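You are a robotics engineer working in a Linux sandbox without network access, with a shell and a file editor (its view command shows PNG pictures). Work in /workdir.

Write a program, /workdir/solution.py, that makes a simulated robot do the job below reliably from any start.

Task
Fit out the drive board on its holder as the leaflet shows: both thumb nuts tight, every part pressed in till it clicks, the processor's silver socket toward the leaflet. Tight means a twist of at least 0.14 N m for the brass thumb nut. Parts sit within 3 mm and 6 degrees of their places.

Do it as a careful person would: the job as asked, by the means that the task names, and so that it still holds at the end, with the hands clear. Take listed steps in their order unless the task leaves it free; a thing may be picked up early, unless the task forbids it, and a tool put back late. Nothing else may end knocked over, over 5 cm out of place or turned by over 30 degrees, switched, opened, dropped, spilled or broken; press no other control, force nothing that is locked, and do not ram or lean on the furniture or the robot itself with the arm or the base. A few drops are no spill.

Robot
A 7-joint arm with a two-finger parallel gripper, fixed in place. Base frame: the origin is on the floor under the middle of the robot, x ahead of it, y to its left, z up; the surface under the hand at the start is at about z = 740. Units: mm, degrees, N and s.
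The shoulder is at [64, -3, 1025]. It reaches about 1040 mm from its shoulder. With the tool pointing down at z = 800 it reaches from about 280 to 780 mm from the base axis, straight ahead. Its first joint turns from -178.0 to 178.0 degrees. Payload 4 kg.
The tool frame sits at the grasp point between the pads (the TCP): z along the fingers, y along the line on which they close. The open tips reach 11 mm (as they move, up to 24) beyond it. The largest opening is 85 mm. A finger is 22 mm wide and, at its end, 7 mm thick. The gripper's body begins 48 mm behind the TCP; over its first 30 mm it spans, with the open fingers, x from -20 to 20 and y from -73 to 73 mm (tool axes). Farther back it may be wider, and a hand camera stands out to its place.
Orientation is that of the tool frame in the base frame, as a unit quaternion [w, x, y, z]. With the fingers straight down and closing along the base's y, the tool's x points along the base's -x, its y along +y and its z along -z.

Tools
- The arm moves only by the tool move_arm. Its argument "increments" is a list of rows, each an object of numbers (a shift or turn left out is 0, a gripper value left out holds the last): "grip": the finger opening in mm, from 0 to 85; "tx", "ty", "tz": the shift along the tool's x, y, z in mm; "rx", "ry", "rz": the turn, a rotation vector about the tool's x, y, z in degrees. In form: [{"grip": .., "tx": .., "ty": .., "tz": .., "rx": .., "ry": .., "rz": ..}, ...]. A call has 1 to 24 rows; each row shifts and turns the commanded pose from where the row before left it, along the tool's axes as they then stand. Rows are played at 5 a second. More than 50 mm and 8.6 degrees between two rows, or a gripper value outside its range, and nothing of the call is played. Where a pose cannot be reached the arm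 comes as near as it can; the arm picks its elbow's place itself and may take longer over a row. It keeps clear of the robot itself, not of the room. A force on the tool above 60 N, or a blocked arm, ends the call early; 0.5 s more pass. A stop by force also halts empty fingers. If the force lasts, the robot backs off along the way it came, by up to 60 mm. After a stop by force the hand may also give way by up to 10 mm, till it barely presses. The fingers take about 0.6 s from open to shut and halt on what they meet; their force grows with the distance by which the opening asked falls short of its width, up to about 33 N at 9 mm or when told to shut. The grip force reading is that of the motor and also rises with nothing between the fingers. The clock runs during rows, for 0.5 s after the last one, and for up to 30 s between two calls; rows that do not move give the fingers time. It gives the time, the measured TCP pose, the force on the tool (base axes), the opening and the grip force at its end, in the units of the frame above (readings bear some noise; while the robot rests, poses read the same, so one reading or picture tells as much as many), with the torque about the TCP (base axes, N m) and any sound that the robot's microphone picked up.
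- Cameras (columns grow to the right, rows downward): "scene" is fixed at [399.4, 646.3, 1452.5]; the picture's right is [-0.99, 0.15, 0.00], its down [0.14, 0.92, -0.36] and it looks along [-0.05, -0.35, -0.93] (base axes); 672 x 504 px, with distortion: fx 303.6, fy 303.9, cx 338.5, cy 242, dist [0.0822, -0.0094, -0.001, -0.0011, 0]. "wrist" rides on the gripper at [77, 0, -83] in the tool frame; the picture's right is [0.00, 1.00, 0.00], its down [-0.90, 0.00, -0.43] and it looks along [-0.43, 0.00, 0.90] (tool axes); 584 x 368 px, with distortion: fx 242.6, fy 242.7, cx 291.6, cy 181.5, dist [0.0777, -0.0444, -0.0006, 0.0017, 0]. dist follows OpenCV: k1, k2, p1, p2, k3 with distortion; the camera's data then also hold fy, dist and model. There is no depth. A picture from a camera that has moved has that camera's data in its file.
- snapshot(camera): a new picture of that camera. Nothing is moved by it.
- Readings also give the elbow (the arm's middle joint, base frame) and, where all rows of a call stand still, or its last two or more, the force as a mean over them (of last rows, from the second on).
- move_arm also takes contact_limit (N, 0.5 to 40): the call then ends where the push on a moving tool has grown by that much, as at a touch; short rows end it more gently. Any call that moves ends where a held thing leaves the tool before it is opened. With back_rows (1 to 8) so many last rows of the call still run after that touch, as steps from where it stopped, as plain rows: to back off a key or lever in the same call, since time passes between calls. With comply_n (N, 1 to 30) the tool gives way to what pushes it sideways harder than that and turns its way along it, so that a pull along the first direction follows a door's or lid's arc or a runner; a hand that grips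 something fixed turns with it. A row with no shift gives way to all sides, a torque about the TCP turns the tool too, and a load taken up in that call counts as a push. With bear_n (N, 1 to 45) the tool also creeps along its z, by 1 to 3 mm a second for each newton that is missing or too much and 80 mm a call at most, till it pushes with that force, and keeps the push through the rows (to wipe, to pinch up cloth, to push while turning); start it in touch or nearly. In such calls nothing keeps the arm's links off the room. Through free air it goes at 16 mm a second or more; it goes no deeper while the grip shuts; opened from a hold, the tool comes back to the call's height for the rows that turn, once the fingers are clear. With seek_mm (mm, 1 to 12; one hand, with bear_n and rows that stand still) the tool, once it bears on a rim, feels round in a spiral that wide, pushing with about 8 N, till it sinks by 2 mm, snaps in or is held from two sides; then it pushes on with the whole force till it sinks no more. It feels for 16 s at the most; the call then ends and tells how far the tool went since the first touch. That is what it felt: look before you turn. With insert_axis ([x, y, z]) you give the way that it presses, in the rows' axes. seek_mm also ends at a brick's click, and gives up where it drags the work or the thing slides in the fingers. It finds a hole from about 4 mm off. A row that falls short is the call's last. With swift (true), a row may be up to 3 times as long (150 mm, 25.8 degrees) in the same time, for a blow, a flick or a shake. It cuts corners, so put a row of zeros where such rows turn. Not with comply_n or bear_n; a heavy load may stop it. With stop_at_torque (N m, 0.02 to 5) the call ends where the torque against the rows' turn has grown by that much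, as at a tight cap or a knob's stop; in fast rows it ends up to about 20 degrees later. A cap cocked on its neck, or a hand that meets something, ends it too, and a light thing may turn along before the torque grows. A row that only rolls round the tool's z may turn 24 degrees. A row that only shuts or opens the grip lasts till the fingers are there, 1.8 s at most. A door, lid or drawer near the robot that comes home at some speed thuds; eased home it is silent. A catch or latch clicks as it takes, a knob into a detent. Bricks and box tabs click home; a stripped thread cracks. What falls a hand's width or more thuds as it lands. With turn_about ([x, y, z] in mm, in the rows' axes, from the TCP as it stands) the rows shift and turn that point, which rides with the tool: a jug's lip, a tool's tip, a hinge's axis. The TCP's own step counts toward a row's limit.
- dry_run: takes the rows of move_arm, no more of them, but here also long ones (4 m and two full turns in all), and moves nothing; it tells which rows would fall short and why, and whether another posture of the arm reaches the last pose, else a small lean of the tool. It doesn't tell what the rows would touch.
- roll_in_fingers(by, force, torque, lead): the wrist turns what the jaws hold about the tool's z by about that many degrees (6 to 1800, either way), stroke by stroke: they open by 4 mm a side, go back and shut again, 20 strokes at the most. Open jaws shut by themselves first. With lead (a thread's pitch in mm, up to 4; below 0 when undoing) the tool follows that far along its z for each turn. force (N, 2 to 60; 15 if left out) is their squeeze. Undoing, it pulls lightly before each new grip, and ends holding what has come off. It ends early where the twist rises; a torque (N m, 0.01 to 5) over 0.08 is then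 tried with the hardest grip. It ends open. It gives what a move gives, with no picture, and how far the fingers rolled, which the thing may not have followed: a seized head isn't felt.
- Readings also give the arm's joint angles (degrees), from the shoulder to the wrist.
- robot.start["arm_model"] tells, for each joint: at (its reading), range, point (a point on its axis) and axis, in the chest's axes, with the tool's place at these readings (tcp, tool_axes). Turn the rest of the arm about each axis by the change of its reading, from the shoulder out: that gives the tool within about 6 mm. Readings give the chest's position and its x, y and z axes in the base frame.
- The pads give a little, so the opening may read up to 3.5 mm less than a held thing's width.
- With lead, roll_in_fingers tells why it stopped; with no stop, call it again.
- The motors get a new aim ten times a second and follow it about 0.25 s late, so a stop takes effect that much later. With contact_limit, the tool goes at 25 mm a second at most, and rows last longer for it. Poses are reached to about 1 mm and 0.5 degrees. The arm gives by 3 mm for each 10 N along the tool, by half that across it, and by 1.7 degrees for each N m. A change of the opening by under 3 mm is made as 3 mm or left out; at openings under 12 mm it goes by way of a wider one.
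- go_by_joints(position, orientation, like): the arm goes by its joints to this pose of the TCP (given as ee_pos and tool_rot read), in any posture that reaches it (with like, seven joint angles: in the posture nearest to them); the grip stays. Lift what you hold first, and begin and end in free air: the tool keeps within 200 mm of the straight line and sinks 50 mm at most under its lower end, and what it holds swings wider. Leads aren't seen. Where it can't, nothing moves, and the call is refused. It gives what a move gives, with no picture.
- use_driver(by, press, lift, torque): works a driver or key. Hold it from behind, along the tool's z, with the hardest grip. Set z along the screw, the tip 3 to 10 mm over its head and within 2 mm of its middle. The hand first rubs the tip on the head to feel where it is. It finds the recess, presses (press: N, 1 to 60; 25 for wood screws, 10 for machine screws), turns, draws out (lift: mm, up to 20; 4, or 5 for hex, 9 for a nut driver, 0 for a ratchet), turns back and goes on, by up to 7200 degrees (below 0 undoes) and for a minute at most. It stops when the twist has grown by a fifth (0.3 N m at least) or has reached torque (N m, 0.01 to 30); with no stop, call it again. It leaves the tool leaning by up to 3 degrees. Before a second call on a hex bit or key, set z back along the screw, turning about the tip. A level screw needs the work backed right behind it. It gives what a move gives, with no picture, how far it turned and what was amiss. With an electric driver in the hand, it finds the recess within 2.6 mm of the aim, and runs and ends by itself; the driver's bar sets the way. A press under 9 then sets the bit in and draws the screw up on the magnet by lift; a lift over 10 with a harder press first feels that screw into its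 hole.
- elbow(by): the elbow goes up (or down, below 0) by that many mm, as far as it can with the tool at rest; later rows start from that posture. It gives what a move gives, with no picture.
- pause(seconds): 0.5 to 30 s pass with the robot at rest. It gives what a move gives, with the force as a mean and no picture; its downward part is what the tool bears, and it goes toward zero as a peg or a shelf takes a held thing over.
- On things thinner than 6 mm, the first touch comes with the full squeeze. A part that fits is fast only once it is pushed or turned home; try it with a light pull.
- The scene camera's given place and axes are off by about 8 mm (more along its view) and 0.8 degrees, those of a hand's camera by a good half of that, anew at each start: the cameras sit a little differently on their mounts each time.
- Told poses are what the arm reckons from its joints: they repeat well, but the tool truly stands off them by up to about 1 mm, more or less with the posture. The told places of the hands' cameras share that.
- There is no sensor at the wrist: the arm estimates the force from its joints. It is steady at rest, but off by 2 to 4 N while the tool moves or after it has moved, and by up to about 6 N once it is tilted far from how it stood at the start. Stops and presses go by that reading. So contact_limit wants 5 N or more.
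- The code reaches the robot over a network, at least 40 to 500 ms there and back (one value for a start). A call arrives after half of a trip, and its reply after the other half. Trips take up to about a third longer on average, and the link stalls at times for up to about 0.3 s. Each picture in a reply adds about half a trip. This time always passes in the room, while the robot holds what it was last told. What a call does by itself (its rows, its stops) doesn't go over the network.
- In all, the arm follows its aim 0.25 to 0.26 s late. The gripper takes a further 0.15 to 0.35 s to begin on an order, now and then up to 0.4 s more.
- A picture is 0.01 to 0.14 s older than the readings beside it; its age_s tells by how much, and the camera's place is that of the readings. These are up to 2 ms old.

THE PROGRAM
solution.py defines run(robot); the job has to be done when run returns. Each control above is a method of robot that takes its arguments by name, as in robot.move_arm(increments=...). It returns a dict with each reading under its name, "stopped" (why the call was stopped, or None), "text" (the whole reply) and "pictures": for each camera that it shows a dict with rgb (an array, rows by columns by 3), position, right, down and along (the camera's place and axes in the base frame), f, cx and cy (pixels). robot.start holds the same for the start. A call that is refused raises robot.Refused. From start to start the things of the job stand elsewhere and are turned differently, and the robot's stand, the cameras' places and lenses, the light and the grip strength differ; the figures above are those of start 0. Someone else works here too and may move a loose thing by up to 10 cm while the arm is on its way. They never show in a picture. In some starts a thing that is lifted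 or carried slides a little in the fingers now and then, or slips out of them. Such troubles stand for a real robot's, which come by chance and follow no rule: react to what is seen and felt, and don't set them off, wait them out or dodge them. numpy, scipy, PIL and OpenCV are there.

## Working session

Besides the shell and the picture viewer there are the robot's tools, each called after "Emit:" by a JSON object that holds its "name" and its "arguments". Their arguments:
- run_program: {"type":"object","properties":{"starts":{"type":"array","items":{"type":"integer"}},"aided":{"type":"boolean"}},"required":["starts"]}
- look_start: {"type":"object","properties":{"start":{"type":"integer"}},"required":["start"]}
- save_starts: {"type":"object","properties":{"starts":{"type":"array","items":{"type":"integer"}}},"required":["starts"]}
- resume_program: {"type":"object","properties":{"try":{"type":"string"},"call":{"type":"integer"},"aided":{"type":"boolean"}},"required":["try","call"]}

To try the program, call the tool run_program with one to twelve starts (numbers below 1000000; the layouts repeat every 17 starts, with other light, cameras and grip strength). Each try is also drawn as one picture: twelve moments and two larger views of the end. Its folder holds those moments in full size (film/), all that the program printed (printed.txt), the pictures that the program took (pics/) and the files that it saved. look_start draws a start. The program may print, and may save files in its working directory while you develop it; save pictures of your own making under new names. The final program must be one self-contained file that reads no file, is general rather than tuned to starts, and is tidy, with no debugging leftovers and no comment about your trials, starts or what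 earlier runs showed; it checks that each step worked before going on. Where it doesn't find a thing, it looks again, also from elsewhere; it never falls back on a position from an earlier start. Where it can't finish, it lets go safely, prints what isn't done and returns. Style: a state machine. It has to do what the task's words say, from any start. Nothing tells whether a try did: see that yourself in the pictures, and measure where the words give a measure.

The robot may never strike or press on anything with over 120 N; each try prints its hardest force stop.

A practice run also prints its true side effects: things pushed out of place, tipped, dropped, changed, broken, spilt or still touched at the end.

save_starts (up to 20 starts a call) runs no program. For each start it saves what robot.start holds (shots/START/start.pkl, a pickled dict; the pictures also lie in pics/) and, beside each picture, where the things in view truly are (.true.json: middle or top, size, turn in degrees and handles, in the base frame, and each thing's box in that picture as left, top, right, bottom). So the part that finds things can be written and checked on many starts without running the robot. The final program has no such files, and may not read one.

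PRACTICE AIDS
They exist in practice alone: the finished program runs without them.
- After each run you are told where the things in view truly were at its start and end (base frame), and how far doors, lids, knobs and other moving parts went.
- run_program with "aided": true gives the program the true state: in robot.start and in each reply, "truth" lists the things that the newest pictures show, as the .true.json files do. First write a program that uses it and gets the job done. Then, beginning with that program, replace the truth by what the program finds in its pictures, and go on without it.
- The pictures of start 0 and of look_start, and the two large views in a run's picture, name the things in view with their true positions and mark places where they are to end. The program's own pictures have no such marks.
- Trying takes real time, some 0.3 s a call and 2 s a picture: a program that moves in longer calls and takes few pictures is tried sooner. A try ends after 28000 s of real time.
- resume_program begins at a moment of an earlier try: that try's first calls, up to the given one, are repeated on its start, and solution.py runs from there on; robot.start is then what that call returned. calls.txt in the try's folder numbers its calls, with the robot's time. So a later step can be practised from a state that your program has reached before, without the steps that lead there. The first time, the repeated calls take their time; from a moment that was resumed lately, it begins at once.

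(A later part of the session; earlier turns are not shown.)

```bash
cd /workdir/dev; head -c 29000 src/80_job.py
```

```text
# ---------------------------------------------------------------------------
# The job, as a state machine: each state is a method that returns the next state
# ---------------------------------------------------------------------------

# Places on the table to look at, as distance and bearings from the shoulder.
SURVEYS = (((560, (56, 22, -12)), (780, (-10, 15, 40, 62)), (340, (50, -5))),
           ((450, (-25, 5, 35, 70)), (670, (72, 48, 26, 3, -22)), (860, (-5, 18, 40))))
# Heading, height and lean of the hand for the views of the holder.
ROUND_THE_HOLDER = ((-135, 170, 0), (-45, 170, 0), (45, 170, 0), (135, 170, 0), (135, 70, 0), (45, 70, 0), (-45, 70, 0),
                    (-135, 70, 0), (-90, 90, 25), (-90, 90, -35), (90, 90, -35), (90, 90, 25))
CLOSE_UP, WIDE_VIEW, SURVEY_VIEW = 155, 240, 340
GREATEST_FLAW = 0.75
NUT_TORQUE, NUT_PITCH, ROLL_START = 0.2, 0.8, 55
PICKS_PER_STEP, MISHAPS_PER_STEP = 12, 10


def ring(radius, count):
    return [radius * toward(360 * index / count) for index in range(count)]


class GiveUp(Exception):
    """The present step can't be done."""


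class Job:
    def __init__(self, robot):
        self.robot, self.arm = robot, Arm(robot)
        self.optics = Optics(robot.start["pictures"]["wrist"])
        self.ground, self.surveyed, self.surveys = Ground(), [], 0
        self.holder = self.board = None
        self.todo, self.done = list(STEPS), []
        self.known = []
        self.part = self.last_seen = self.close_up = self.move = self.hold = None
        self.picks = self.mishaps = self.clicks = 0
        self.room = self.map_room()

    def run(self):
        state = self.begin
        while state:
            try:
                state = state()
            except (Interrupted, self.robot.Refused) as trouble:
                print(f"Interrupted: {trouble}")
                self.mishaps += 1
                state = self.recover if self.mishaps < MISHAPS_PER_STEP else self.finish
            except GiveUp as reason:
                print(f"Giving up: {reason}")
                state = self.finish

    # What is where

    @property
    def step(self):
        return self.todo[0]

    @property
    def seat(self):
        if self.step.kind is BOARDS:
            return raised(self.holder, POST_TOP + BOARD_THICKNESS)
        return self.board @ self.step.seat

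    def furniture(self):
        return [(shape, pose) for shape, pose in ((HOLDER, self.holder), (BOARD, self.board)) if pose is not None]

    def bodies(self):
        return self.furniture() + [(step.kind.shape, self.board @ step.seat) for step in self.done[1:]]

    def bodies_near(self, spot):
        return [(shape, pose) for shape, pose in self.furniture() if apart(pose[:3, 3], spot) < 190]

    def map_room(self, slack=0):
        return Room(self.arm.kinematics, self.ground, self.ground.heights(self.bodies(), self.holder, slack))

    # Getting about and looking

    def travel(self, pose, opening=None):
        points = hand_points(round(self.arm.opening), round(max(opening or 0, self.arm.opening)))
        if self.hold is not None:
            points = np.vstack([points, carry(self.hold, self.step.kind.shape.corners), self.held_bulk()])
        self.arm.follow(self.room.route(self.arm.aim, pose, points) + [pose], opening=opening)
        error = difference(self.arm.pose, pose)
        if norm(error[:3]) > 8 or norm(error[3:]) > 4:
            raise Interrupted("the arm fell short of a pose")

    def held_bulk(self):
        shape = self.step.kind.shape
        return carry(self.hold, lattice(*zip(shape.low, shape.high), 25))

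    def look(self):
        view = View(self.robot.snapshot(camera="wrist")["pictures"]["wrist"], self.optics)
        self.arm.seen_at(view.hand)
        return view

    def look_at(self, spot, distance, opening=None, **how):
        self.travel(self.room.lookout(spot, distance, round(opening or self.arm.opening), self.optics.mount, **how), opening)
        return self.look()

    def note(self, view):
        self.ground.add(view, self.bodies())
        self.room = self.map_room()
        return view

    def look_over_table(self):
        for distance, bearings in SURVEYS[self.surveys % len(SURVEYS)]:
            for angle in bearings:
                spot = np.array([*(self.arm.kinematics.shoulder + distance * toward(angle))[:2], TABLE])
                self.surveyed.append(self.look_at(spot, SURVEY_VIEW))
                self.ground.add(self.surveyed[-1], self.bodies())
        self.surveys += 1
        self.room = self.map_room()

    # States: getting to know the table

    def begin(self):
        above = self.arm.pose[:3, 3]
        self.arm.by_joints(downward((*above[:2], TABLE + 270), bearing(above - self.arm.kinematics.shoulder)))
        return self.survey

    def survey(self):
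        if self.surveys >= 3:
            raise GiveUp("the holder is not to be seen")
        self.look_over_table()
        return self.measure_holder if self.ground.holders() else self.survey

    def measure_holder(self):
        holder = self.ground.holders()[0]
        if holder[0, 1] < 0:
            holder = holder @ turn(Z, 180)
        self.holder, views = holder, []
        self.ground.wipe(HOLDER, holder, 8)
        self.room = self.map_room()
        for heading, height, lean in ROUND_THE_HOLDER:
            pose = downward(holder[:3, 3] + height * Z, bearing(holder[:3, 3] - self.arm.kinematics.shoulder) + heading, lean)
            if self.room.clears(pose, 85):
                self.travel(pose)
                views.append(self.look())
        self.holder, error = calibrate(views + [view for view in self.surveyed if view.shows(holder[:3, 3], -20)], holder)
        if len(views) < 6 or error > 0.6:
            self.holder, self.optics.mount = None, TOLD_MOUNT
            return self.survey
        self.ground = Ground()
        for view in self.surveyed + views[:4]:
            self.ground.add(view, self.bodies())
        self.ground.wipe(HOLDER, self.holder, 4)
        self.room = self.map_room()
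        return self.find

    # States: finding the step's part

    def find(self):
        if self.step.kind is BOARDS:
            return self.find_board
        for spot in self.leads():
            self.part = self.examine(spot)
            if self.part is not None:
                self.last_seen = carry(self.part, self.step.kind.shape.middle)
                return self.plan
        raise GiveUp(f"the {self.step.name} is not to be seen")

    def find_board(self):
        if self.board is not None:
            last, self.board = self.board, None
            self.note(self.look_at(last[:3, 3], SURVEY_VIEW))
        for _ in range(3):
            for guess in self.ground.boards():
                view = self.look_at(guess[:3, 3], WIDE_VIEW)
                pose, _ = locate_board(view, raised(guess, BOARD_THICKNESS), (8, 8, 1, 1, 1, 4), searches=(12, 5))
                pose, share = locate_board(view, right_way_round(view, pose), (2, 2, 1, 0.3, 0.3, 1))
                if share > 0.55:
                    self.part = self.board = pose
                    self.ground.wipe(BOARD, pose, 6)
                    self.note(view)
                    return self.plan
            self.look_over_table()
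        raise GiveUp("the board is not to be seen")

    def leads(self):
        """Places where the part may lie, the likeliest first. When they run out, the table is looked over again."""
        kind = self.step.kind
        if self.last_seen is not None:
            yield self.last_seen
            for swing in (0, 90):
                self.note(self.look_at(self.last_seen, WIDE_VIEW + 40, swing=swing))
        yield from [spot for spot, other in self.known if other is kind]
        centre, reach = (self.holder[:3, 3], 340) if self.last_seen is None else (self.last_seen, 130)
        for attempt in range(3):
            tried = [spot for spot, other in self.known if other is not kind and attempt == 0]
            for _ in range(8 + 8 * (kind.colour in ("black", "white"))):
                spots = [spot for spot in self.ground.candidates(kind.colour, self.holder, centre, reach)
                         if all(apart(spot, other) > 16 for other in tried)]
                if not spots:
                    break
                tried.append(spots[0])
                yield spots[0]
            self.look_over_table()
            reach = 340

    def examine(self, spot):
        """Looks closely at a spot; returns the pose of the step's part if that is what lies there."""
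        kind = self.step.kind
        self.known = [(place, other) for place, other in self.known if apart(place, spot) > 12]
        view = self.close_up = self.note(self.look_at(np.array([*spot[:2], TABLE]), CLOSE_UP))
        spot = self.ground.middle(spot, kind.colour, norm(kind.shape.high - kind.shape.low) / 2)
        if spot is None:
            return None
        rivals = {step.kind for step in self.todo} - {kind}
        match = recognise(view, self.bodies_near(spot), spot, kind, [k for k in rivals if self.ground.hints(spot, k.colour)])
        if match is None or match.flaw > GREATEST_FLAW:
            return None
        if match.kind is not kind:
            self.known.append((spot, match.kind))
            return None
        return match.pose

    # States: taking it

    def plan(self):
        self.picks += 1
        if self.picks > PICKS_PER_STEP:
            raise GiveUp(f"the {self.step.name} won't go in")
        self.move = self.choose_move()
        if not self.move.to_seat:
            self.note(self.look_at(self.move.goal[:3, 3], WIDE_VIEW))
            self.move = self.choose_move()
        return self.pick

    def choose_move(self):
        kind = self.step.kind
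        self.ground.wipe(kind.shape, self.part, 5)
        for slack in (0, 2, 5):
            self.room = self.map_room(slack)
            move = Planner(self.room, kind, self.seat, self.holder).next_move(self.part)
            if move:
                return move
        raise GiveUp(f"there is no way to take the {self.step.name}")

    def pick(self):
        kind, grasp, part = self.step.kind, self.move.grasp, self.move.part
        view = self.look_at(carry(part, kind.shape.middle), WIDE_VIEW - 50 if kind is BOARDS else CLOSE_UP,
                            spread_for(grasp.width), like=part @ grasp.tool)
        part = self.still_there(view, part)
        if part is None:
            return self.find
        tool = part @ grasp.tool
        self.travel(raised(tool, 24))
        if np.ptp(carry(part, kind.shape.corners)[:, 2]) < 8:
            lift = self.feel_table(tool, grasp.width)
            tool, part = raised(tool, lift), raised(part, lift)
        else:
            self.arm.settle(tool, 0.3 if self.move.to_seat else 0.6, contact_limit=12)
            if self.arm.pose[2, 3] > tool[2, 3] + 2:
                raise Interrupted("the fingers stand on something")
        self.arm.grip(grasp.width - 4)
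        self.arm.grip(0)
        if not -(2 if self.move.to_seat else 0.6 * grasp.width) < self.arm.opening - grasp.width < 2.5:
            raise Interrupted(f"the fingers did not close on the {self.step.name}")
        self.hold = nudge(difference(self.arm.pose, tool) * (1, 0, 1, 0, 1, 0)) @ inverse(grasp.tool)
        self.move = self.move._replace(part=part)
        if kind is BOARDS:
            self.board = None
            self.room = self.map_room()
        return self.align if self.move.to_seat else self.set_down

    def still_there(self, view, part):
        """The part's pose as the last look before the grasp shows it; None if it has been moved."""
        kind = self.step.kind
        if kind is BOARDS:
            pose, share = locate_board(view, part, (2, 2, 1, 0.3, 0.3, 1))
            return pose if share > 0.5 else None
        spot = carry(part, kind.shape.middle)
        bodies = self.bodies_near(spot)
        pose = polish([view], bodies, kind, part)
        matches = judge([view], bodies, np.array([*spot[:2], TABLE]), [(kind, pose)])
        if not matches or matches[0].flaw > 1 or norm(difference(part, pose)[:3]) > 3.5:
            return None
        return pose if -view.camera[2, 2] > 0.8 else polish([view, self.close_up], bodies, kind, part)

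    def feel_table(self, tool, width):
        """Lowers the open fingers round a flat part till they touch the table, and lifts them just off it.

        Returns how much higher than expected the table is."""
        lowest = carry(tool, hand_points(width, width))[:, 2].min() - TABLE
        self.arm.settle(raised(tool, 3), 0.5, contact_limit=12)
        self.arm.rise(-6, step=2)
        touch = self.arm.pose[2, 3] + (tip_reach(width) - tip_reach(spread_for(width))) * -tool[2, 2]
        lift = touch + lowest - tool[2, 3]
        if abs(lift) > 2.5:
            raise Interrupted("the fingers stand on something")
        self.arm.rise(touch + lowest - self.arm.aim[2, 3])
        return lift

    # States: leaving it on the table

    def set_down(self):
        self.leave(self.move.goal)
        return self.find

    def leave(self, goal):
        tool = goal @ self.move.grasp.tool
        self.travel(raised(tool, 24))
        self.arm.lower(raised(tool, -1), 12)
        self.last_seen = carry(goal, self.step.kind.shape.middle)
        if self.step.kind is BOARDS:
            self.board = goal
        self.let_go()

    def let_go(self, spare=SPREAD):
        self.hold = None
        self.arm.grip(min(self.arm.opening + spare, 85))
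        self.room = self.map_room()

    # States: fitting it

    def align(self):
        """Looks at the seat, and at the part in the fingers, from the posture in which it will go in."""
        kind = self.step.kind
        tool = self.move.goal @ inverse(self.hold)
        if kind is BOARDS:
            self.travel(raised(tool, 35))
            view = self.look()
            pose, share = locate_board(view, view.hand @ self.hold, (4, 4, 4, 3, 3, 1), searches=(14, 6, 2.5))
            if share < 0.4 or norm(difference(view.hand @ self.hold, pose)[3:]) > 4:
                raise Interrupted("the board has slid in the fingers")
            self.hold = inverse(view.hand) @ pose
            return self.insert
        goal = inverse(self.board) @ self.move.goal
        view = self.look_at(self.seat[:3, 3], CLOSE_UP, like=tool)
        board, share = locate_board(view, self.board, (1.5, 1.5, 0.5, 0.1, 0.1, 0.2), self.standing())
        if share > 0.4:
            self.board = board
        self.move = self.move._replace(goal=self.board @ goal)
        return self.insert

    def standing(self):
        """The solids of the fitted parts, by their sockets."""
        return {tuple(step.seat[:2, 3].astype(int)): shifted(step.kind.shape.solids, *step.seat[:3, 3]) for step in self.done[1:]}

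    def insert(self):
        """Sets the part on its seat and wiggles it under a light push, there and at places close by, till it sinks in."""
        kind = self.step.kind
        tool = self.move.goal @ inverse(self.hold)
        self.travel(raised(tool, kind.entry + 10))
        self.clicks = self.arm.clicks
        for offset in [np.zeros(3)] + ring(1.7, 4):
            self.arm.settle(shift(offset) @ raised(tool, kind.entry + 2), 0.35, 0.2 if kind is BOARDS else 0.5, 3)
            for force, wiggle in ((5, 0), (5, 0), (5, 2), (7, 2.5), (9, 3.5), (10, 3.5)):
                self.bear(shift(offset) @ tool, min(self.height(), kind.entry), force, wiggle)
                if self.height() < kind.entry - 3.2:
                    break
            if self.height() < kind.entry - 2.2 or self.clicked:
                return {BOARDS: self.lay_board, NUTS: self.tighten}.get(kind, self.press)
            self.arm.follow([self.arm.pose, raised(self.arm.pose, 5)])
        raise Interrupted(f"the {self.step.name} does not find its seat")

    @property
    def clicked(self):
        return self.arm.clicks > self.clicks

    def height(self):
        """How far the held part is over its seat."""
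        return (self.arm.pose @ self.hold)[2, 3] - self.move.goal[2, 3]

    def bear(self, tool, height, force, wiggle=0):
        self.arm.bear(raised(tool, height), force, wiggle, self.seat[:3, 3] + height * Z)

    def push(self, tool, forces, wiggle):
        """Pushes down harder and harder till it clicks, sees the part home, and takes the push off."""
        for force in forces:
            home = self.clicked
            self.bear(tool, self.arm.pose[2, 3] - tool[2, 3], force, 0 if home or force == forces[0] else wiggle)
            if home:
                break
        self.arm.move(self.arm.pose)

    def lay_board(self):
        tool = self.move.goal @ inverse(self.hold)
        for wiggle in (0, 1.5, 2.5):
            self.bear(tool, max(0, self.height() - 8), 6, wiggle)
            if self.height() < 1.5:
                break
        if self.height() > 3:
            raise Interrupted("the board sticks on the studs")
        self.arm.move(self.arm.pose)
        self.board = self.seat
        self.let_go()
        view = self.look_at(self.board[:3, 3], WIDE_VIEW - 40)
        board, share = locate_board(view, self.board, (2, 2, 2, 2, 2, 1))
        error = difference(self.seat, board)
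        if share < 0.5 or norm(error[:3]) > 2.5 or norm(error[3:]) > 2:
            self.board = board
            raise Interrupted("the board is not down on its posts")
        self.board = self.seat @ nudge(error * (1, 1, 0, 0, 0, 1))
        return self.next_step

    def tighten(self):
        """Leaves the nut on its stud, runs it down till the twist rises, and tries that twist again."""
        tool = self.move.goal @ inverse(self.hold)
        self.bear(tool, 5, 6)
        height, turned = self.height(), 0
        self.arm.move(self.arm.pose)
        self.let_go()
        self.last_seen = tool[:3, 3]
        tool = placed(tool, (*self.seat[:2, 3], tool[2, 3]))
        tool = tool @ turn(Z, self.arm.kinematics.joints(tool)[6] - ROLL_START)
        for _ in range(8):
            start = raised(tool, max(0, height - 1 - NUT_PITCH * turned / 360))
            self.arm.spin_to(start)
            self.arm.settle(start, 0.4)
            rolled, tight = self.arm.roll(720, NUT_TORQUE, NUT_PITCH)
            turned += rolled
            if tight and rolled < 20 and turned > 360:
                return self.next_step
        raise GiveUp(f"the {self.step.name} does not get tight")

    def press(self):
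        """Presses the part home: in the grip, and with the shut fingertips if that gives no click."""
        kind, goal = self.step.kind, self.move.goal
        tool = goal @ inverse(self.hold)
        self.push(tool, (12, 15, 18, 20), 1.5)
        self.let_go(6)
        if not self.clicked:
            tips = downward(carry(goal, (0, 0, kind.shape.high[2] + tip_reach(0))), bearing(goal[:3, 1]) + 180)
            self.travel(raised(tips, 25))
            self.arm.grip(0)
            self.arm.settle(raised(tips, 5), 0.5)
            self.push(tips, (12, 18, 25, 32, 36), 1)
            if not self.clicked:
                raise GiveUp(f"the {self.step.name} does not click")
        return self.next_step

    def next_step(self):
        self.done.append(self.todo.pop(0))
        print(f"Fitted: {self.done[-1].name}")
        self.part = self.last_seen = None
        self.picks = self.mishaps = 0
        self.room = self.map_room()
        return self.find if self.todo else self.finish

    # States: when something has gone wrong, and the end

    def recover(self):
        """Puts what is still held back where it came from, and starts the step anew."""
        if self.hold is not None and self.arm.opening > 2:
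            self.leave(self.move.part)
        else:
            if self.hold is not None:
                self.last_seen = self.arm.pose[:3, 3]
            self.let_go()
        self.arm.rise(30)
        return self.survey if self.holder is None else self.find

    def finish(self):
        try:
            if self.hold is not None:
                self.leave(self.move.part)
            self.arm.move(self.arm.kinematics.drawn_in(raised(self.arm.aim, 60)))
            self.travel(downward(self.arm.kinematics.shoulder + 420 * toward(45) - 60 * Z, 45), 85)
        except (Interrupted, self.robot.Refused) as trouble:
            print(f"Interrupted: {trouble}")
        print("Not done: " + ", ".join(step.name for step in self.todo) if self.todo else "All steps are done.")


def run(robot):
    Job(robot).run()
```

```bash
cd /workdir/dev; cat src/50_parts.py src/52_board.py src/53_kinds.py src/55_view.py src/60_ground.py
```

```text
# ---------------------------------------------------------------------------
# The kit. A part's frame has its origin where it sits on its socket and the board's axes when seated.
# ---------------------------------------------------------------------------

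def pin_rows(material, x, count, length):
    return [box(material, (side * x - 0.5, side * x + 0.5), (y - 0.55, y + 0.55), (-length, 0))
            for side in (-1, 1) for y in (np.arange(count) - (count - 1) / 2) * 2.54]


def headers(x, length):
    return [solid for side in (-x, x) for solid in (box("black", (side - 1.25, side + 1.25), length, (0, 2.5)),
                                                    box("solder", (side - 0.85, side + 0.85), length - 1, (4, 4.4)))]


def driver_shape(colour):
    fins = [box(colour, 10, (y - 0.7, y + 0.7), (6.2, 15.9)) for y in np.arange(-2, 3) * 3.15]
    return Shape([box(colour, 15.2, 20.3, (2.5, 4)), box(colour, 10, 14, (4, 6.2))]
                 + fins + headers(6.35, 20.3) + pin_rows("pin", 6.35, 8, 6.4))


def wedges(diameter, z):
    rim = np.roll(disc("gleam", diameter, z, sides=20, phase=9)[1], 1, axis=0)
    return [("gleam", np.vstack([np.zeros(2), np.roll(rim, -i, axis=0)[:3]]), z) for i in range(0, 20, 2)]


NUT = Shape([disc("brass", 21, (5.4, 14), sides=20, phase=9), disc("brass", 12, (0, 5.4), sides=20, phase=9),
             disc("black", 5.8, (14.02, 14.04)), disc("black", 5.8, (-0.02, 0))] + wedges(21, (14, 14.02)))
BUZZER = Shape([disc("black", 17, (0, 12), sides=20, phase=9), disc("gold", 3, (12, 12.02), sides=8)]
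               + [box("pin", (side * 3.5, side * 4.1), 7, (-6, 0)) for side in (-1, 1)])
KNOB = Shape([disc("grey", 18.7, (0, 15.7), sides=20, phase=9), disc("black", 14.6, (15.7, 16), sides=20),
              disc("black", 7, (-0.02, 0))])
RELAY = Shape([box("orange", 15.3, 18.8, (0, 15.3))] + pin_rows("steel", 5.1, 5, 6.6))
FUSE = Shape([box("yellow", 4.7, 18.8, (0, 12.2))] + [box("steel", 0.7, (side * 2, side * 7.4), (-6.9, 0)) for side in (-1, 1)])
TERMINAL = Shape([box("green", 20.7, 11.9, (0, 13.7)), box("green", 17.7, 7.5, (-7.9, 0))]
                 + [box("black", (x - 1.8, x + 1.8), (-6.0, -5.95), (3.5, 8.2)) for x in (-7, 0, 7)]
                 + [disc("steel", 4, (13.7, 14.1), (x, 0), 8) for x in (-7, 0, 7)])
PROCESSOR = Shape([box("blue", 17.8, 42.7, (2.5, 4)), box("steel", 11, (-13.3, 5), (4, 7.2)),
                   box("steel", 7.7, (13.9, 22.8), (4, 7.4)), box("steel", 3.5, (-19.3, -16.1), (4, 5))]
                  + headers(7.62, 38) + [box("pin", (side * 7.3, side * 7.9), 36, (-6.6, 0)) for side in (-1, 1)])


def socket(width, length, height, slots, slot_width, slot_length):
    return [box("black", width, length, (0, height))] + [
        box("rubber", (x - slot_width / 2, x + slot_width / 2), slot_length, (height, height + 0.02)) for x in slots]


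def frame(width, length, height, wall):
    return ([box("green", width, (side * length / 2, side * (length / 2 - wall)), (0, height)) for side in (-1, 1)]
            + [box("green", (side * width / 2, side * (width / 2 - wall)), length - 2 * wall, (0, height)) for side in (-1, 1)])


DRIVER_SOCKET = socket(19.1, 24.3, 8.5, (-6.35, 6.35), 3.1, 20)
TERMINAL_SOCKET = frame(23.05, 13.05, 9, 2)
SOCKETS = {
    (-66, 2): socket(21.5, 41.4, 8.3, (-7.62, 7.62), 3.4, 38.3),
    (-44, 38): DRIVER_SOCKET,
    (-4, 38): DRIVER_SOCKET,
    (36, 38): DRIVER_SOCKET,
    (-30, 0): socket(13.9, 13.8, 7.9, (-3.8, 3.8), 3.2, 10.2),
    (42, -1): socket(16.5, 16.5, 8.05, (-5, 5), 3.3, 12.9),
    (72, -1): socket(9.45, 20.9, 9, (0,), 3.9, 16.9),
    (-32, -44): TERMINAL_SOCKET,
    (4, -44): TERMINAL_SOCKET,
    (42, -42): [box("steel", 11.7, 11.7, (0, 6.1)), box("white", 5.4, 4.1, (6.1, 16.3))],
}
BOARD_SIZE, BOARD_THICKNESS = np.array([170.0, 120.0]), 1.6
HEAT_SINK = box("steel", (-1, 15), 30, (0, 26))
BOARD = Shape([box("board", *BOARD_SIZE, (-BOARD_THICKNESS, 0)), HEAT_SINK]
              + [solid for at, solids in SOCKETS.items() for solid in shifted(solids, *at, 0)])

HOLDER_SIZE, HOLDER_THICKNESS, POST_TOP = np.array([191.7, 135.7]), 5.0, 18.0
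POSTS = {(-76, 51): 0, (0, 22): 0, (0, -22): 0, (76, 51): 13, (-76, -51): 13, (76, -51): 6}


def post(at, stud):
    return [disc("brass", 10.3, (HOLDER_THICKNESS, POST_TOP), at, 6, 30)] + (
        [disc("steel", 4.8, (POST_TOP, POST_TOP + stud), at, 8)] if stud else [])


FUSE_REST = shifted([box("stone", 30, 36, (0, 8.5)), box("rubber", 3, 16, (8.5, 8.52))], 75.2, 120.2, 0)
HOLDER = Shape([box("black", *HOLDER_SIZE, (0, HOLDER_THICKNESS))] + FUSE_REST
               + [solid for at, stud in POSTS.items() for solid in post(at, stud)])


# The tool's pose in a part's frame, the width between the pads, and how much it counts against a plan.
Grasp = namedtuple("Grasp", "tool width cost")
ACROSS_X, ACROSS_Y = (90, 270), (0, 180)


def from_above(headings, width, tips, leans=(0, -7, 7, -14, 14), at=(0, 0), cost=0.0):
    """Grasps of an upright part with the fingertips reaching down to a height."""
    return [Grasp(downward((*at, tips + PAD * abs(toward(lean)[1])), heading, lean) @ shift(0, 0, -tip_reach(width)),
                  width, cost + abs(lean) / 2) for heading in headings for lean in leans]


def by_the_ends(lean):
    """A slanting pinch of the fuse as it lies flat, which leaves its blades free."""
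    tips = np.array([9.3, 0, -2]) + PAD * np.array([-toward(lean)[0], 0, toward(lean)[1]])
    return Grasp(turn(Y, -90) @ downward(tips, 0, lean) @ shift(0, 0, -tip_reach(18.8)), 18.8, abs(lean - 42))


class Kind:
    """A sort of part.

    colour: the material that gives it away; turns: how often it repeats in a full turn (0 for a round part);
    rests: the turns that lay it on each side it can rest on; grasps: the ways to hold it for fitting;
    ready: its axis that points up when one of these can be taken; entry: how far over its seat it starts to go in."""

    def __init__(self, name, shape, colour, turns, rests, grasps, ready=Z, entry=None):
        self.name, self.shape, self.colour, self.turns, self.grasps, self.ready = name, shape, colour, turns, grasps, ready
        self.entry = entry or -shape.low[2]
        self.twins = [turn(Z, angle) for angle in range(0, 360, 360 // (turns or 24))]
        self.rests = [self.resting(turn(rest)) for rest in rests]

    def resting(self, pose):
        """That orientation, resting on the plane z = 0 with the part's middle over the origin."""
        pose = placed(pose, np.zeros(3)) @ shift(-self.shape.middle)
        return raised(pose, -carry(pose, self.shape.corners)[:, 2].min())

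    def slant(self, pose):
        """How far the part has to be tipped before it can be taken for fitting."""
        return min(angle_between((pose @ twin)[2, :3], self.ready) for twin in self.twins)


def driver(colour):
    return Kind(colour + " driver", driver_shape(colour), colour, 2, (103 * Y, 0 * Y, 105 * X, 180 * Y),
                from_above(ACROSS_X, 10, 6))


BOARDS = Kind("board", BOARD, "board", 1, (0 * Y,),
              from_above(ACROSS_X, 16, 10, range(-45, 46, 5), (7, 0)) + from_above(ACROSS_Y, 30, 10, range(-45, 46, 5), (7, 0), 2),
              entry=13)
NUTS = Kind("thumb nut", NUT, "brass", 0, (0 * Y, 50 * Y, 90 * Y, 180 * Y), from_above([0], 21, 4, [0]), entry=11.4)
PROCESSORS = Kind("processor", PROCESSOR, "blue", 1, (0 * Y, 82 * Y, -82 * Y, 180 * Y),
                  from_above(ACROSS_X, 17.8, 0.7, (0, -7, 7)))
RED_DRIVER, PURPLE_DRIVER, WHITE_DRIVER = driver("red"), driver("purple"), driver("white")
BUZZERS = Kind("buzzer", BUZZER, "black", 0, (0 * Y, 90 * Y, 180 * Y), from_above([0], 17, 2))
RELAYS = Kind("relay", RELAY, "orange", 2, (90 * Y, 0 * Y, 90 * X, 180 * Y),
              from_above(ACROSS_X, 15.3, 3) + from_above(ACROSS_Y, 18.8, 3))
FUSES = Kind("fuse", FUSE, "yellow", 2, (90 * Y, 90 * X, 180 * Y), [by_the_ends(lean) for lean in (37, 42)], ready=X)
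TERMINALS = Kind("terminal block", TERMINAL, "green", 1, (-90 * X, 0 * X, 90 * X, 90 * Y, -90 * Y, 180 * Y),
                 from_above(ACROSS_Y, 11.9, 3) + from_above(ACROSS_X, 20.7, 3, cost=4))
KNOBS = Kind("knob", KNOB, "black", 0, (0 * Y, 90 * Y, 180 * Y), from_above([0], 18.7, 4), entry=8.9)

Step = namedtuple("Step", "name kind seat")


def on_socket(name, kind, at):
    return Step(name, kind, shift(*at, SOCKETS[at][0][2][1]))


# The leaflet's steps, with each seat in the board's frame. The board's y points at the leaflet.
STEPS = (
    Step("board", BOARDS, np.eye(4)),
    Step("first thumb nut", NUTS, shift(-76, -51, 0)),
    Step("second thumb nut", NUTS, shift(76, 51, 0)),
    on_socket("processor", PROCESSORS, (-66, 2)),
    on_socket("red driver", RED_DRIVER, (-44, 38)),
    on_socket("purple driver", PURPLE_DRIVER, (-4, 38)),
    on_socket("white driver", WHITE_DRIVER, (36, 38)),
    on_socket("buzzer", BUZZERS, (-30, 0)),
    on_socket("relay", RELAYS, (42, -1)),
    on_socket("fuse", FUSES, (72, -1)),
    on_socket("first terminal block", TERMINALS, (-32, -44)),
    on_socket("second terminal block", TERMINALS, (4, -44)),
    Step("knob", KNOBS, shift(42, -42, 7.4)),
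)


# ---------------------------------------------------------------------------
# The wrist camera
# ---------------------------------------------------------------------------

TOLD_MOUNT = shift(76.8, 0, -83.3) @ turn(Y, -25.5) @ turn(Z, 90)


class Optics:
    """What is known of the wrist camera: its lens, its place on the hand and its blur."""

    def __init__(self, picture):
        self.lens, self.mount, self.blur = Lens(picture), TOLD_MOUNT, 0.7


class View:
    """A wrist picture, scaled so that the table is white, and the pose of the hand that took it."""

    def __init__(self, picture, optics):
        camera = shift(picture["position"])
        axes = np.array([picture["right"], picture["down"], picture["along"]], float).T
        camera[:3, :3] = Rotation.from_matrix(axes).as_matrix()
        self.hand, self.optics, self.lens = camera @ inverse(TOLD_MOUNT), optics, optics.lens
        image = picture["rgb"].astype(np.float32)
        samples = image[:FREE_ROWS:3, ::3].reshape(-1, 3)
        light = samples.mean(1)
        plain = (light > 0.6 * np.percentile(light, 95)) & (np.ptp(samples, axis=1) < 0.3 * light)
        self.image = image / np.median(samples[plain] if plain.any() else samples, axis=0)
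        self.ratio, self.busy = self.against_table()

    @property
    def camera(self):
        return self.hand @ self.optics.mount

    def sight(self, bodies=()):
        return Sight(self.image, self.lens, inverse(self.camera), self.optics.blur, bodies)

    def pixels(self, points):
        return self.lens.project(carry(inverse(self.camera), points))

    def shows(self, point, margin=0):
        column, row = self.pixels(point)
        return margin < column < self.lens.width - margin and margin < row < FREE_ROWS - margin

    def point(self, pixel, height):
        """Where the ray through a pixel meets the level plane at that height."""
        ray, origin = self.camera[:3, :3] @ self.lens.rays(pixel)[0], self.camera[:3, 3]
        return origin + ray * (height - origin[2]) / ray[2]

    def silhouette(self, bodies):
        """The pixels that these bodies cover."""
        mask = np.zeros(self.image.shape[:2], np.uint8)
        for shape, pose in bodies:
            for corners in np.split(carry(inverse(self.camera) @ pose, shape.corners), shape.first[1:]):
                ends = np.linspace(corners, np.roll(corners, 1, axis=0), 6).reshape(-1, 3)
                if (ends[:, 2] > 20).any():
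                    outline = self.lens.project(ends[ends[:, 2] > 20]).clip(-3e3, 3e3)
                    cv2.fillConvexPoly(mask, cv2.convexHull(np.round(outline).astype(np.int32)), 1)
        return mask > 0

    def against_table(self):
        """The picture over the bare table's local colour, and the pixels that show something else."""
        image = cv2.GaussianBlur(self.image, (0, 0), 0.7)
        small = cv2.resize(image, None, fx=0.25, fy=0.25, interpolation=cv2.INTER_AREA)
        bare = (colourfulness(small) < 0.08) & (abs(small.mean(2) - 0.95) < 0.25)
        table = cv2.resize(fill_in(small, bare, 4), image.shape[1::-1], interpolation=cv2.INTER_LINEAR)
        ratio = image / np.maximum(table, 0.3)
        light = ratio.mean(2)
        edges = cv2.morphologyEx(light, cv2.MORPH_GRADIENT, np.ones((3, 3))) > 0.16
        edged = cv2.erode(cv2.dilate(edges.astype(np.uint8), np.ones((5, 5))), np.ones((7, 7))) > 0
        return ratio, edged | (colourfulness(ratio) > 0.16) | (light < 0.62) | (light > 1.17)


def colourfulness(image):
    return np.ptp(image, axis=-1) / (image.mean(-1) + 0.15)


# ---------------------------------------------------------------------------
# The table, on a millimetre grid
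# ---------------------------------------------------------------------------

TABLE, PART_HEIGHT = 740.0, 23
# The leaflet's stand slopes up from this far behind the holder's middle.
LEAFLET_DISTANCE = 228


class Ground:
    """A mosaic of the table, where it is not bare, and how high things stand on it."""

    CORNER, SIZE, LEVEL = np.array([100.0, -500.0]), (1000, 1400), TABLE + 7

    def __init__(self):
        self.colours = np.ones(self.SIZE + (3,), np.float32)
        self.clutter = np.ones(self.SIZE, bool)
        self.sharpness = np.zeros(self.SIZE, np.float32)

    def cells(self, points):
        return np.clip(np.round(points[..., :2] - self.CORNER), 0, np.subtract(self.SIZE, 1)).astype(int)

    def spot(self, row, column):
        return np.array([*(self.CORNER + (row, column)), TABLE])

    def footprint(self, shape, pose):
        """The cells under each solid of a body, as outlines for OpenCV, with the solid's top."""
        for corners in np.split(carry(pose, shape.corners), shape.first[1:]):
            yield cv2.convexHull(self.cells(corners)[:, ::-1].astype(np.int32)), corners[:, 2].max()

    def wipe(self, shape, pose, margin):
        """Takes a known body out of the clutter."""
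        mask = np.zeros(self.SIZE, np.uint8)
        for outline, _ in self.footprint(shape, pose):
            cv2.fillConvexPoly(mask, outline, 1)
        self.clutter &= ~grown(mask > 0, margin)

    def add(self, view, bodies=()):
        """Enters a picture, apart from what the known bodies cover in it."""
        usable = ~grown(view.silhouette(bodies), 2)
        usable[FREE_ROWS:] = False
        rows, columns = [np.arange(2, size, 5) + corner for size, corner in zip(self.SIZE, self.CORNER)]
        grid = np.dstack(np.broadcast_arrays(rows[:, None], columns, self.LEVEL))
        distance = np.linalg.norm(grid - view.camera[:3, 3], axis=2)
        coarse = np.dstack([view.pixels(grid), (view.camera[2, 3] - self.LEVEL) / distance, distance])
        fine = cv2.resize(coarse.astype(np.float32), self.SIZE[::-1], interpolation=cv2.INTER_LINEAR)
        pixels, steepness, sharpness = np.ascontiguousarray(fine[..., :2]), fine[..., 2], fine[..., 2] ** 3 / fine[..., 3]
        seen, busy = [cv2.remap(mask.astype(np.float32), pixels, None, cv2.INTER_LINEAR) > share
                      for mask, share in ((usable, 0.9), (view.busy, 0.5))]
        seen &= steepness > 0.62
        overhead = steepness > 0.87
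        self.clutter[seen] = (busy & (self.clutter | overhead))[seen]
        better = seen & (overhead | (sharpness > self.sharpness))
        self.colours[better] = cv2.remap(view.ratio, pixels, None, cv2.INTER_LINEAR)[better]
        self.sharpness[better] = sharpness[better]

    def bulky(self):
        """The clutter that is too large to be loose parts."""
        solid = cv2.morphologyEx(self.clutter.astype(np.uint8), cv2.MORPH_CLOSE, np.ones((3, 3)))
        solid = cv2.morphologyEx(solid, cv2.MORPH_OPEN, np.ones((5, 5)))
        _, labels, stats, _ = cv2.connectedComponentsWithStats(solid)
        return (stats[:, 4] > 1700)[labels] & (solid > 0)

    def candidates(self, colour, holder, centre, reach):
        """Spots before the leaflet where something small lies; those with that material's colour near the centre first."""
        weight = (0.1 + likeness(self.colours, colour)) * (self.clutter & (self.sharpness > 0))
        score = cv2.GaussianBlur(weight, (0, 0), 6) - 1.5 * cv2.blur(weight, (61, 61))
        along, behind = self.coordinates(holder)
        zone = (np.hypot(along, behind) < 520) & ((behind < LEAFLET_DISTANCE) | (along < -260))
        peaks = np.argwhere((score > 0.02) & (score >= cv2.dilate(score, np.ones((29, 29)))) & zone)
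        bulky = grown(self.bulky(), 12)

        def promise(cell):
            return score[cell] * (0.1 if bulky[cell] else 1) / (1 + (apart(self.spot(*cell), centre) / reach) ** 6)

        return [self.spot(*cell) for cell in sorted(map(tuple, peaks), key=promise, reverse=True)]

    def middle(self, spot, colour, radius):
        """The middle of the thing that lies at or near a spot, or None where the table is bare."""
        low = np.maximum(self.cells(spot) - 40, 0)
        near = np.s_[low[0]:low[0] + 81, low[1]:low[1] + 81]
        clutter = cv2.morphologyEx(self.clutter[near].astype(np.uint8), cv2.MORPH_CLOSE, np.ones((3, 3)))
        _, labels, stats, _ = cv2.connectedComponentsWithStats(cv2.morphologyEx(clutter, cv2.MORPH_OPEN, np.ones((3, 3))))
        cells, centre = np.argwhere((labels > 0) & (stats[:, 4] > 50)[labels]), self.cells(spot) - low
        distances = np.linalg.norm(cells - centre, axis=1)
        if not (distances < 20).any():
            return None
        centre = cells[distances.argmin()]
        cells = np.argwhere(labels == labels[tuple(centre)])
        weights = 1 + 0.5 * likeness(self.colours[near], colour)[tuple(cells.T)]
        for _ in range(10):
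            centre = np.average(cells, 0, weights * (np.linalg.norm(cells - centre, axis=1) < radius) + 1e-9)
        return self.spot(*(low + centre))

    def hints(self, spot, colour):
        """Whether some of a material's colour shows at a spot."""
        row, column = np.maximum(self.cells(spot) - 10, 0)
        return likeness(self.colours[row:row + 21, column:column + 21], colour).mean() > 0.04

    def heights(self, bodies, holder, slack=0):
        """How high things may stand over each cell. With slack, unknown things are taken to be that much slimmer."""
        solid = cv2.morphologyEx(self.clutter.astype(np.uint8), cv2.MORPH_OPEN, np.ones((3, 3)))
        heights = TABLE + np.where(self.bulky(), 100, PART_HEIGHT * solid).astype(np.float32)
        heights = cv2.erode(heights, np.ones((2 * slack + 1,) * 2))
        tops = [entry for shape, pose in bodies for entry in self.footprint(shape, pose)]
        known = np.zeros_like(heights)
        for outline, top in sorted(tops, key=lambda entry: entry[1]):
            cv2.fillConvexPoly(known, outline, top)
        if holder is not None:
            along, behind = self.coordinates(holder)
            slope = np.clip(2.1 * (behind - LEAFLET_DISTANCE) + 15, 0, 290)
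            known = np.maximum(known, TABLE + slope * ((behind > LEAFLET_DISTANCE) & (along > -260)))
        return np.maximum(heights, known).astype(np.float32)

    def coordinates(self, frame):
        """Each cell's x and y in a level frame."""
        rows, columns = np.ogrid[:self.SIZE[0], :self.SIZE[1]]
        x, y = np.float32(rows + self.CORNER[0] - frame[0, 3]), np.float32(columns + self.CORNER[1] - frame[1, 3])
        return [x * np.float32(frame[0, axis]) + y * np.float32(frame[1, axis]) for axis in (0, 1)]

    def plates(self, mask, size):
        """Poses of the rectangles of about that size in a mask of the grid, the best match first."""
        def rounded(mask, operation, width):
            return cv2.morphologyEx(mask, operation, cv2.getStructuringElement(cv2.MORPH_ELLIPSE, (width, width)))
        mask = rounded(rounded(mask[::2, ::2].astype(np.uint8), cv2.MORPH_CLOSE, 3), cv2.MORPH_OPEN, 3)
        solid = np.zeros_like(mask)
        cv2.drawContours(solid, cv2.findContours(mask, cv2.RETR_EXTERNAL, cv2.CHAIN_APPROX_SIMPLE)[0], -1, 1, -1)
        found = []
        for contour in cv2.findContours(rounded(solid, cv2.MORPH_OPEN, 29), cv2.RETR_EXTERNAL, cv2.CHAIN_APPROX_NONE)[0]:
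            corners = 2 * cv2.boxPoints(cv2.minAreaRect(contour))[:, ::-1]
            long, short = sorted([corners[1] - corners[0], corners[2] - corners[1]], key=norm, reverse=True)
            mismatch = np.abs(np.array([norm(long), norm(short)]) / size - 1).max()
            if mismatch < 0.2:
                found.append((mismatch, shift(self.spot(*corners.mean(0))) @ turn(Z, bearing(long))))
        return [pose for _, pose in sorted(found, key=lambda entry: entry[0])]

    def holders(self):
        return self.plates((self.colours.mean(2) < 0.6) & (colourfulness(self.colours) < 0.15), HOLDER_SIZE)

    def boards(self):
        return self.plates(greenness(self.colours) > 0.05, BOARD_SIZE)


def likeness(image, material):
    """From 0 to 1, how well each pixel goes with a material's hue. Glare and shade change little of that."""
    light = image.mean(2)
    if material in ("black", "white"):
        return np.clip((0.75 - light) / 0.2, 0, 1) * np.clip((0.35 - colourfulness(image)) / 0.2, 0, 1)
    hue = np.float32(MATERIALS[material][0])
    tint, wanted = image - light[..., None], hue - hue.mean()
    strength = np.linalg.norm(tint, axis=2) + 1e-6
    agreement = tint @ wanted / (strength * norm(wanted))
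    return np.exp((agreement - 1) / 0.03) * np.clip(strength / (0.5 * norm(wanted)), 0, 1) ** 2


def greenness(image):
    return image[..., 1] - (image[..., 0] + image[..., 2]) / 2
```

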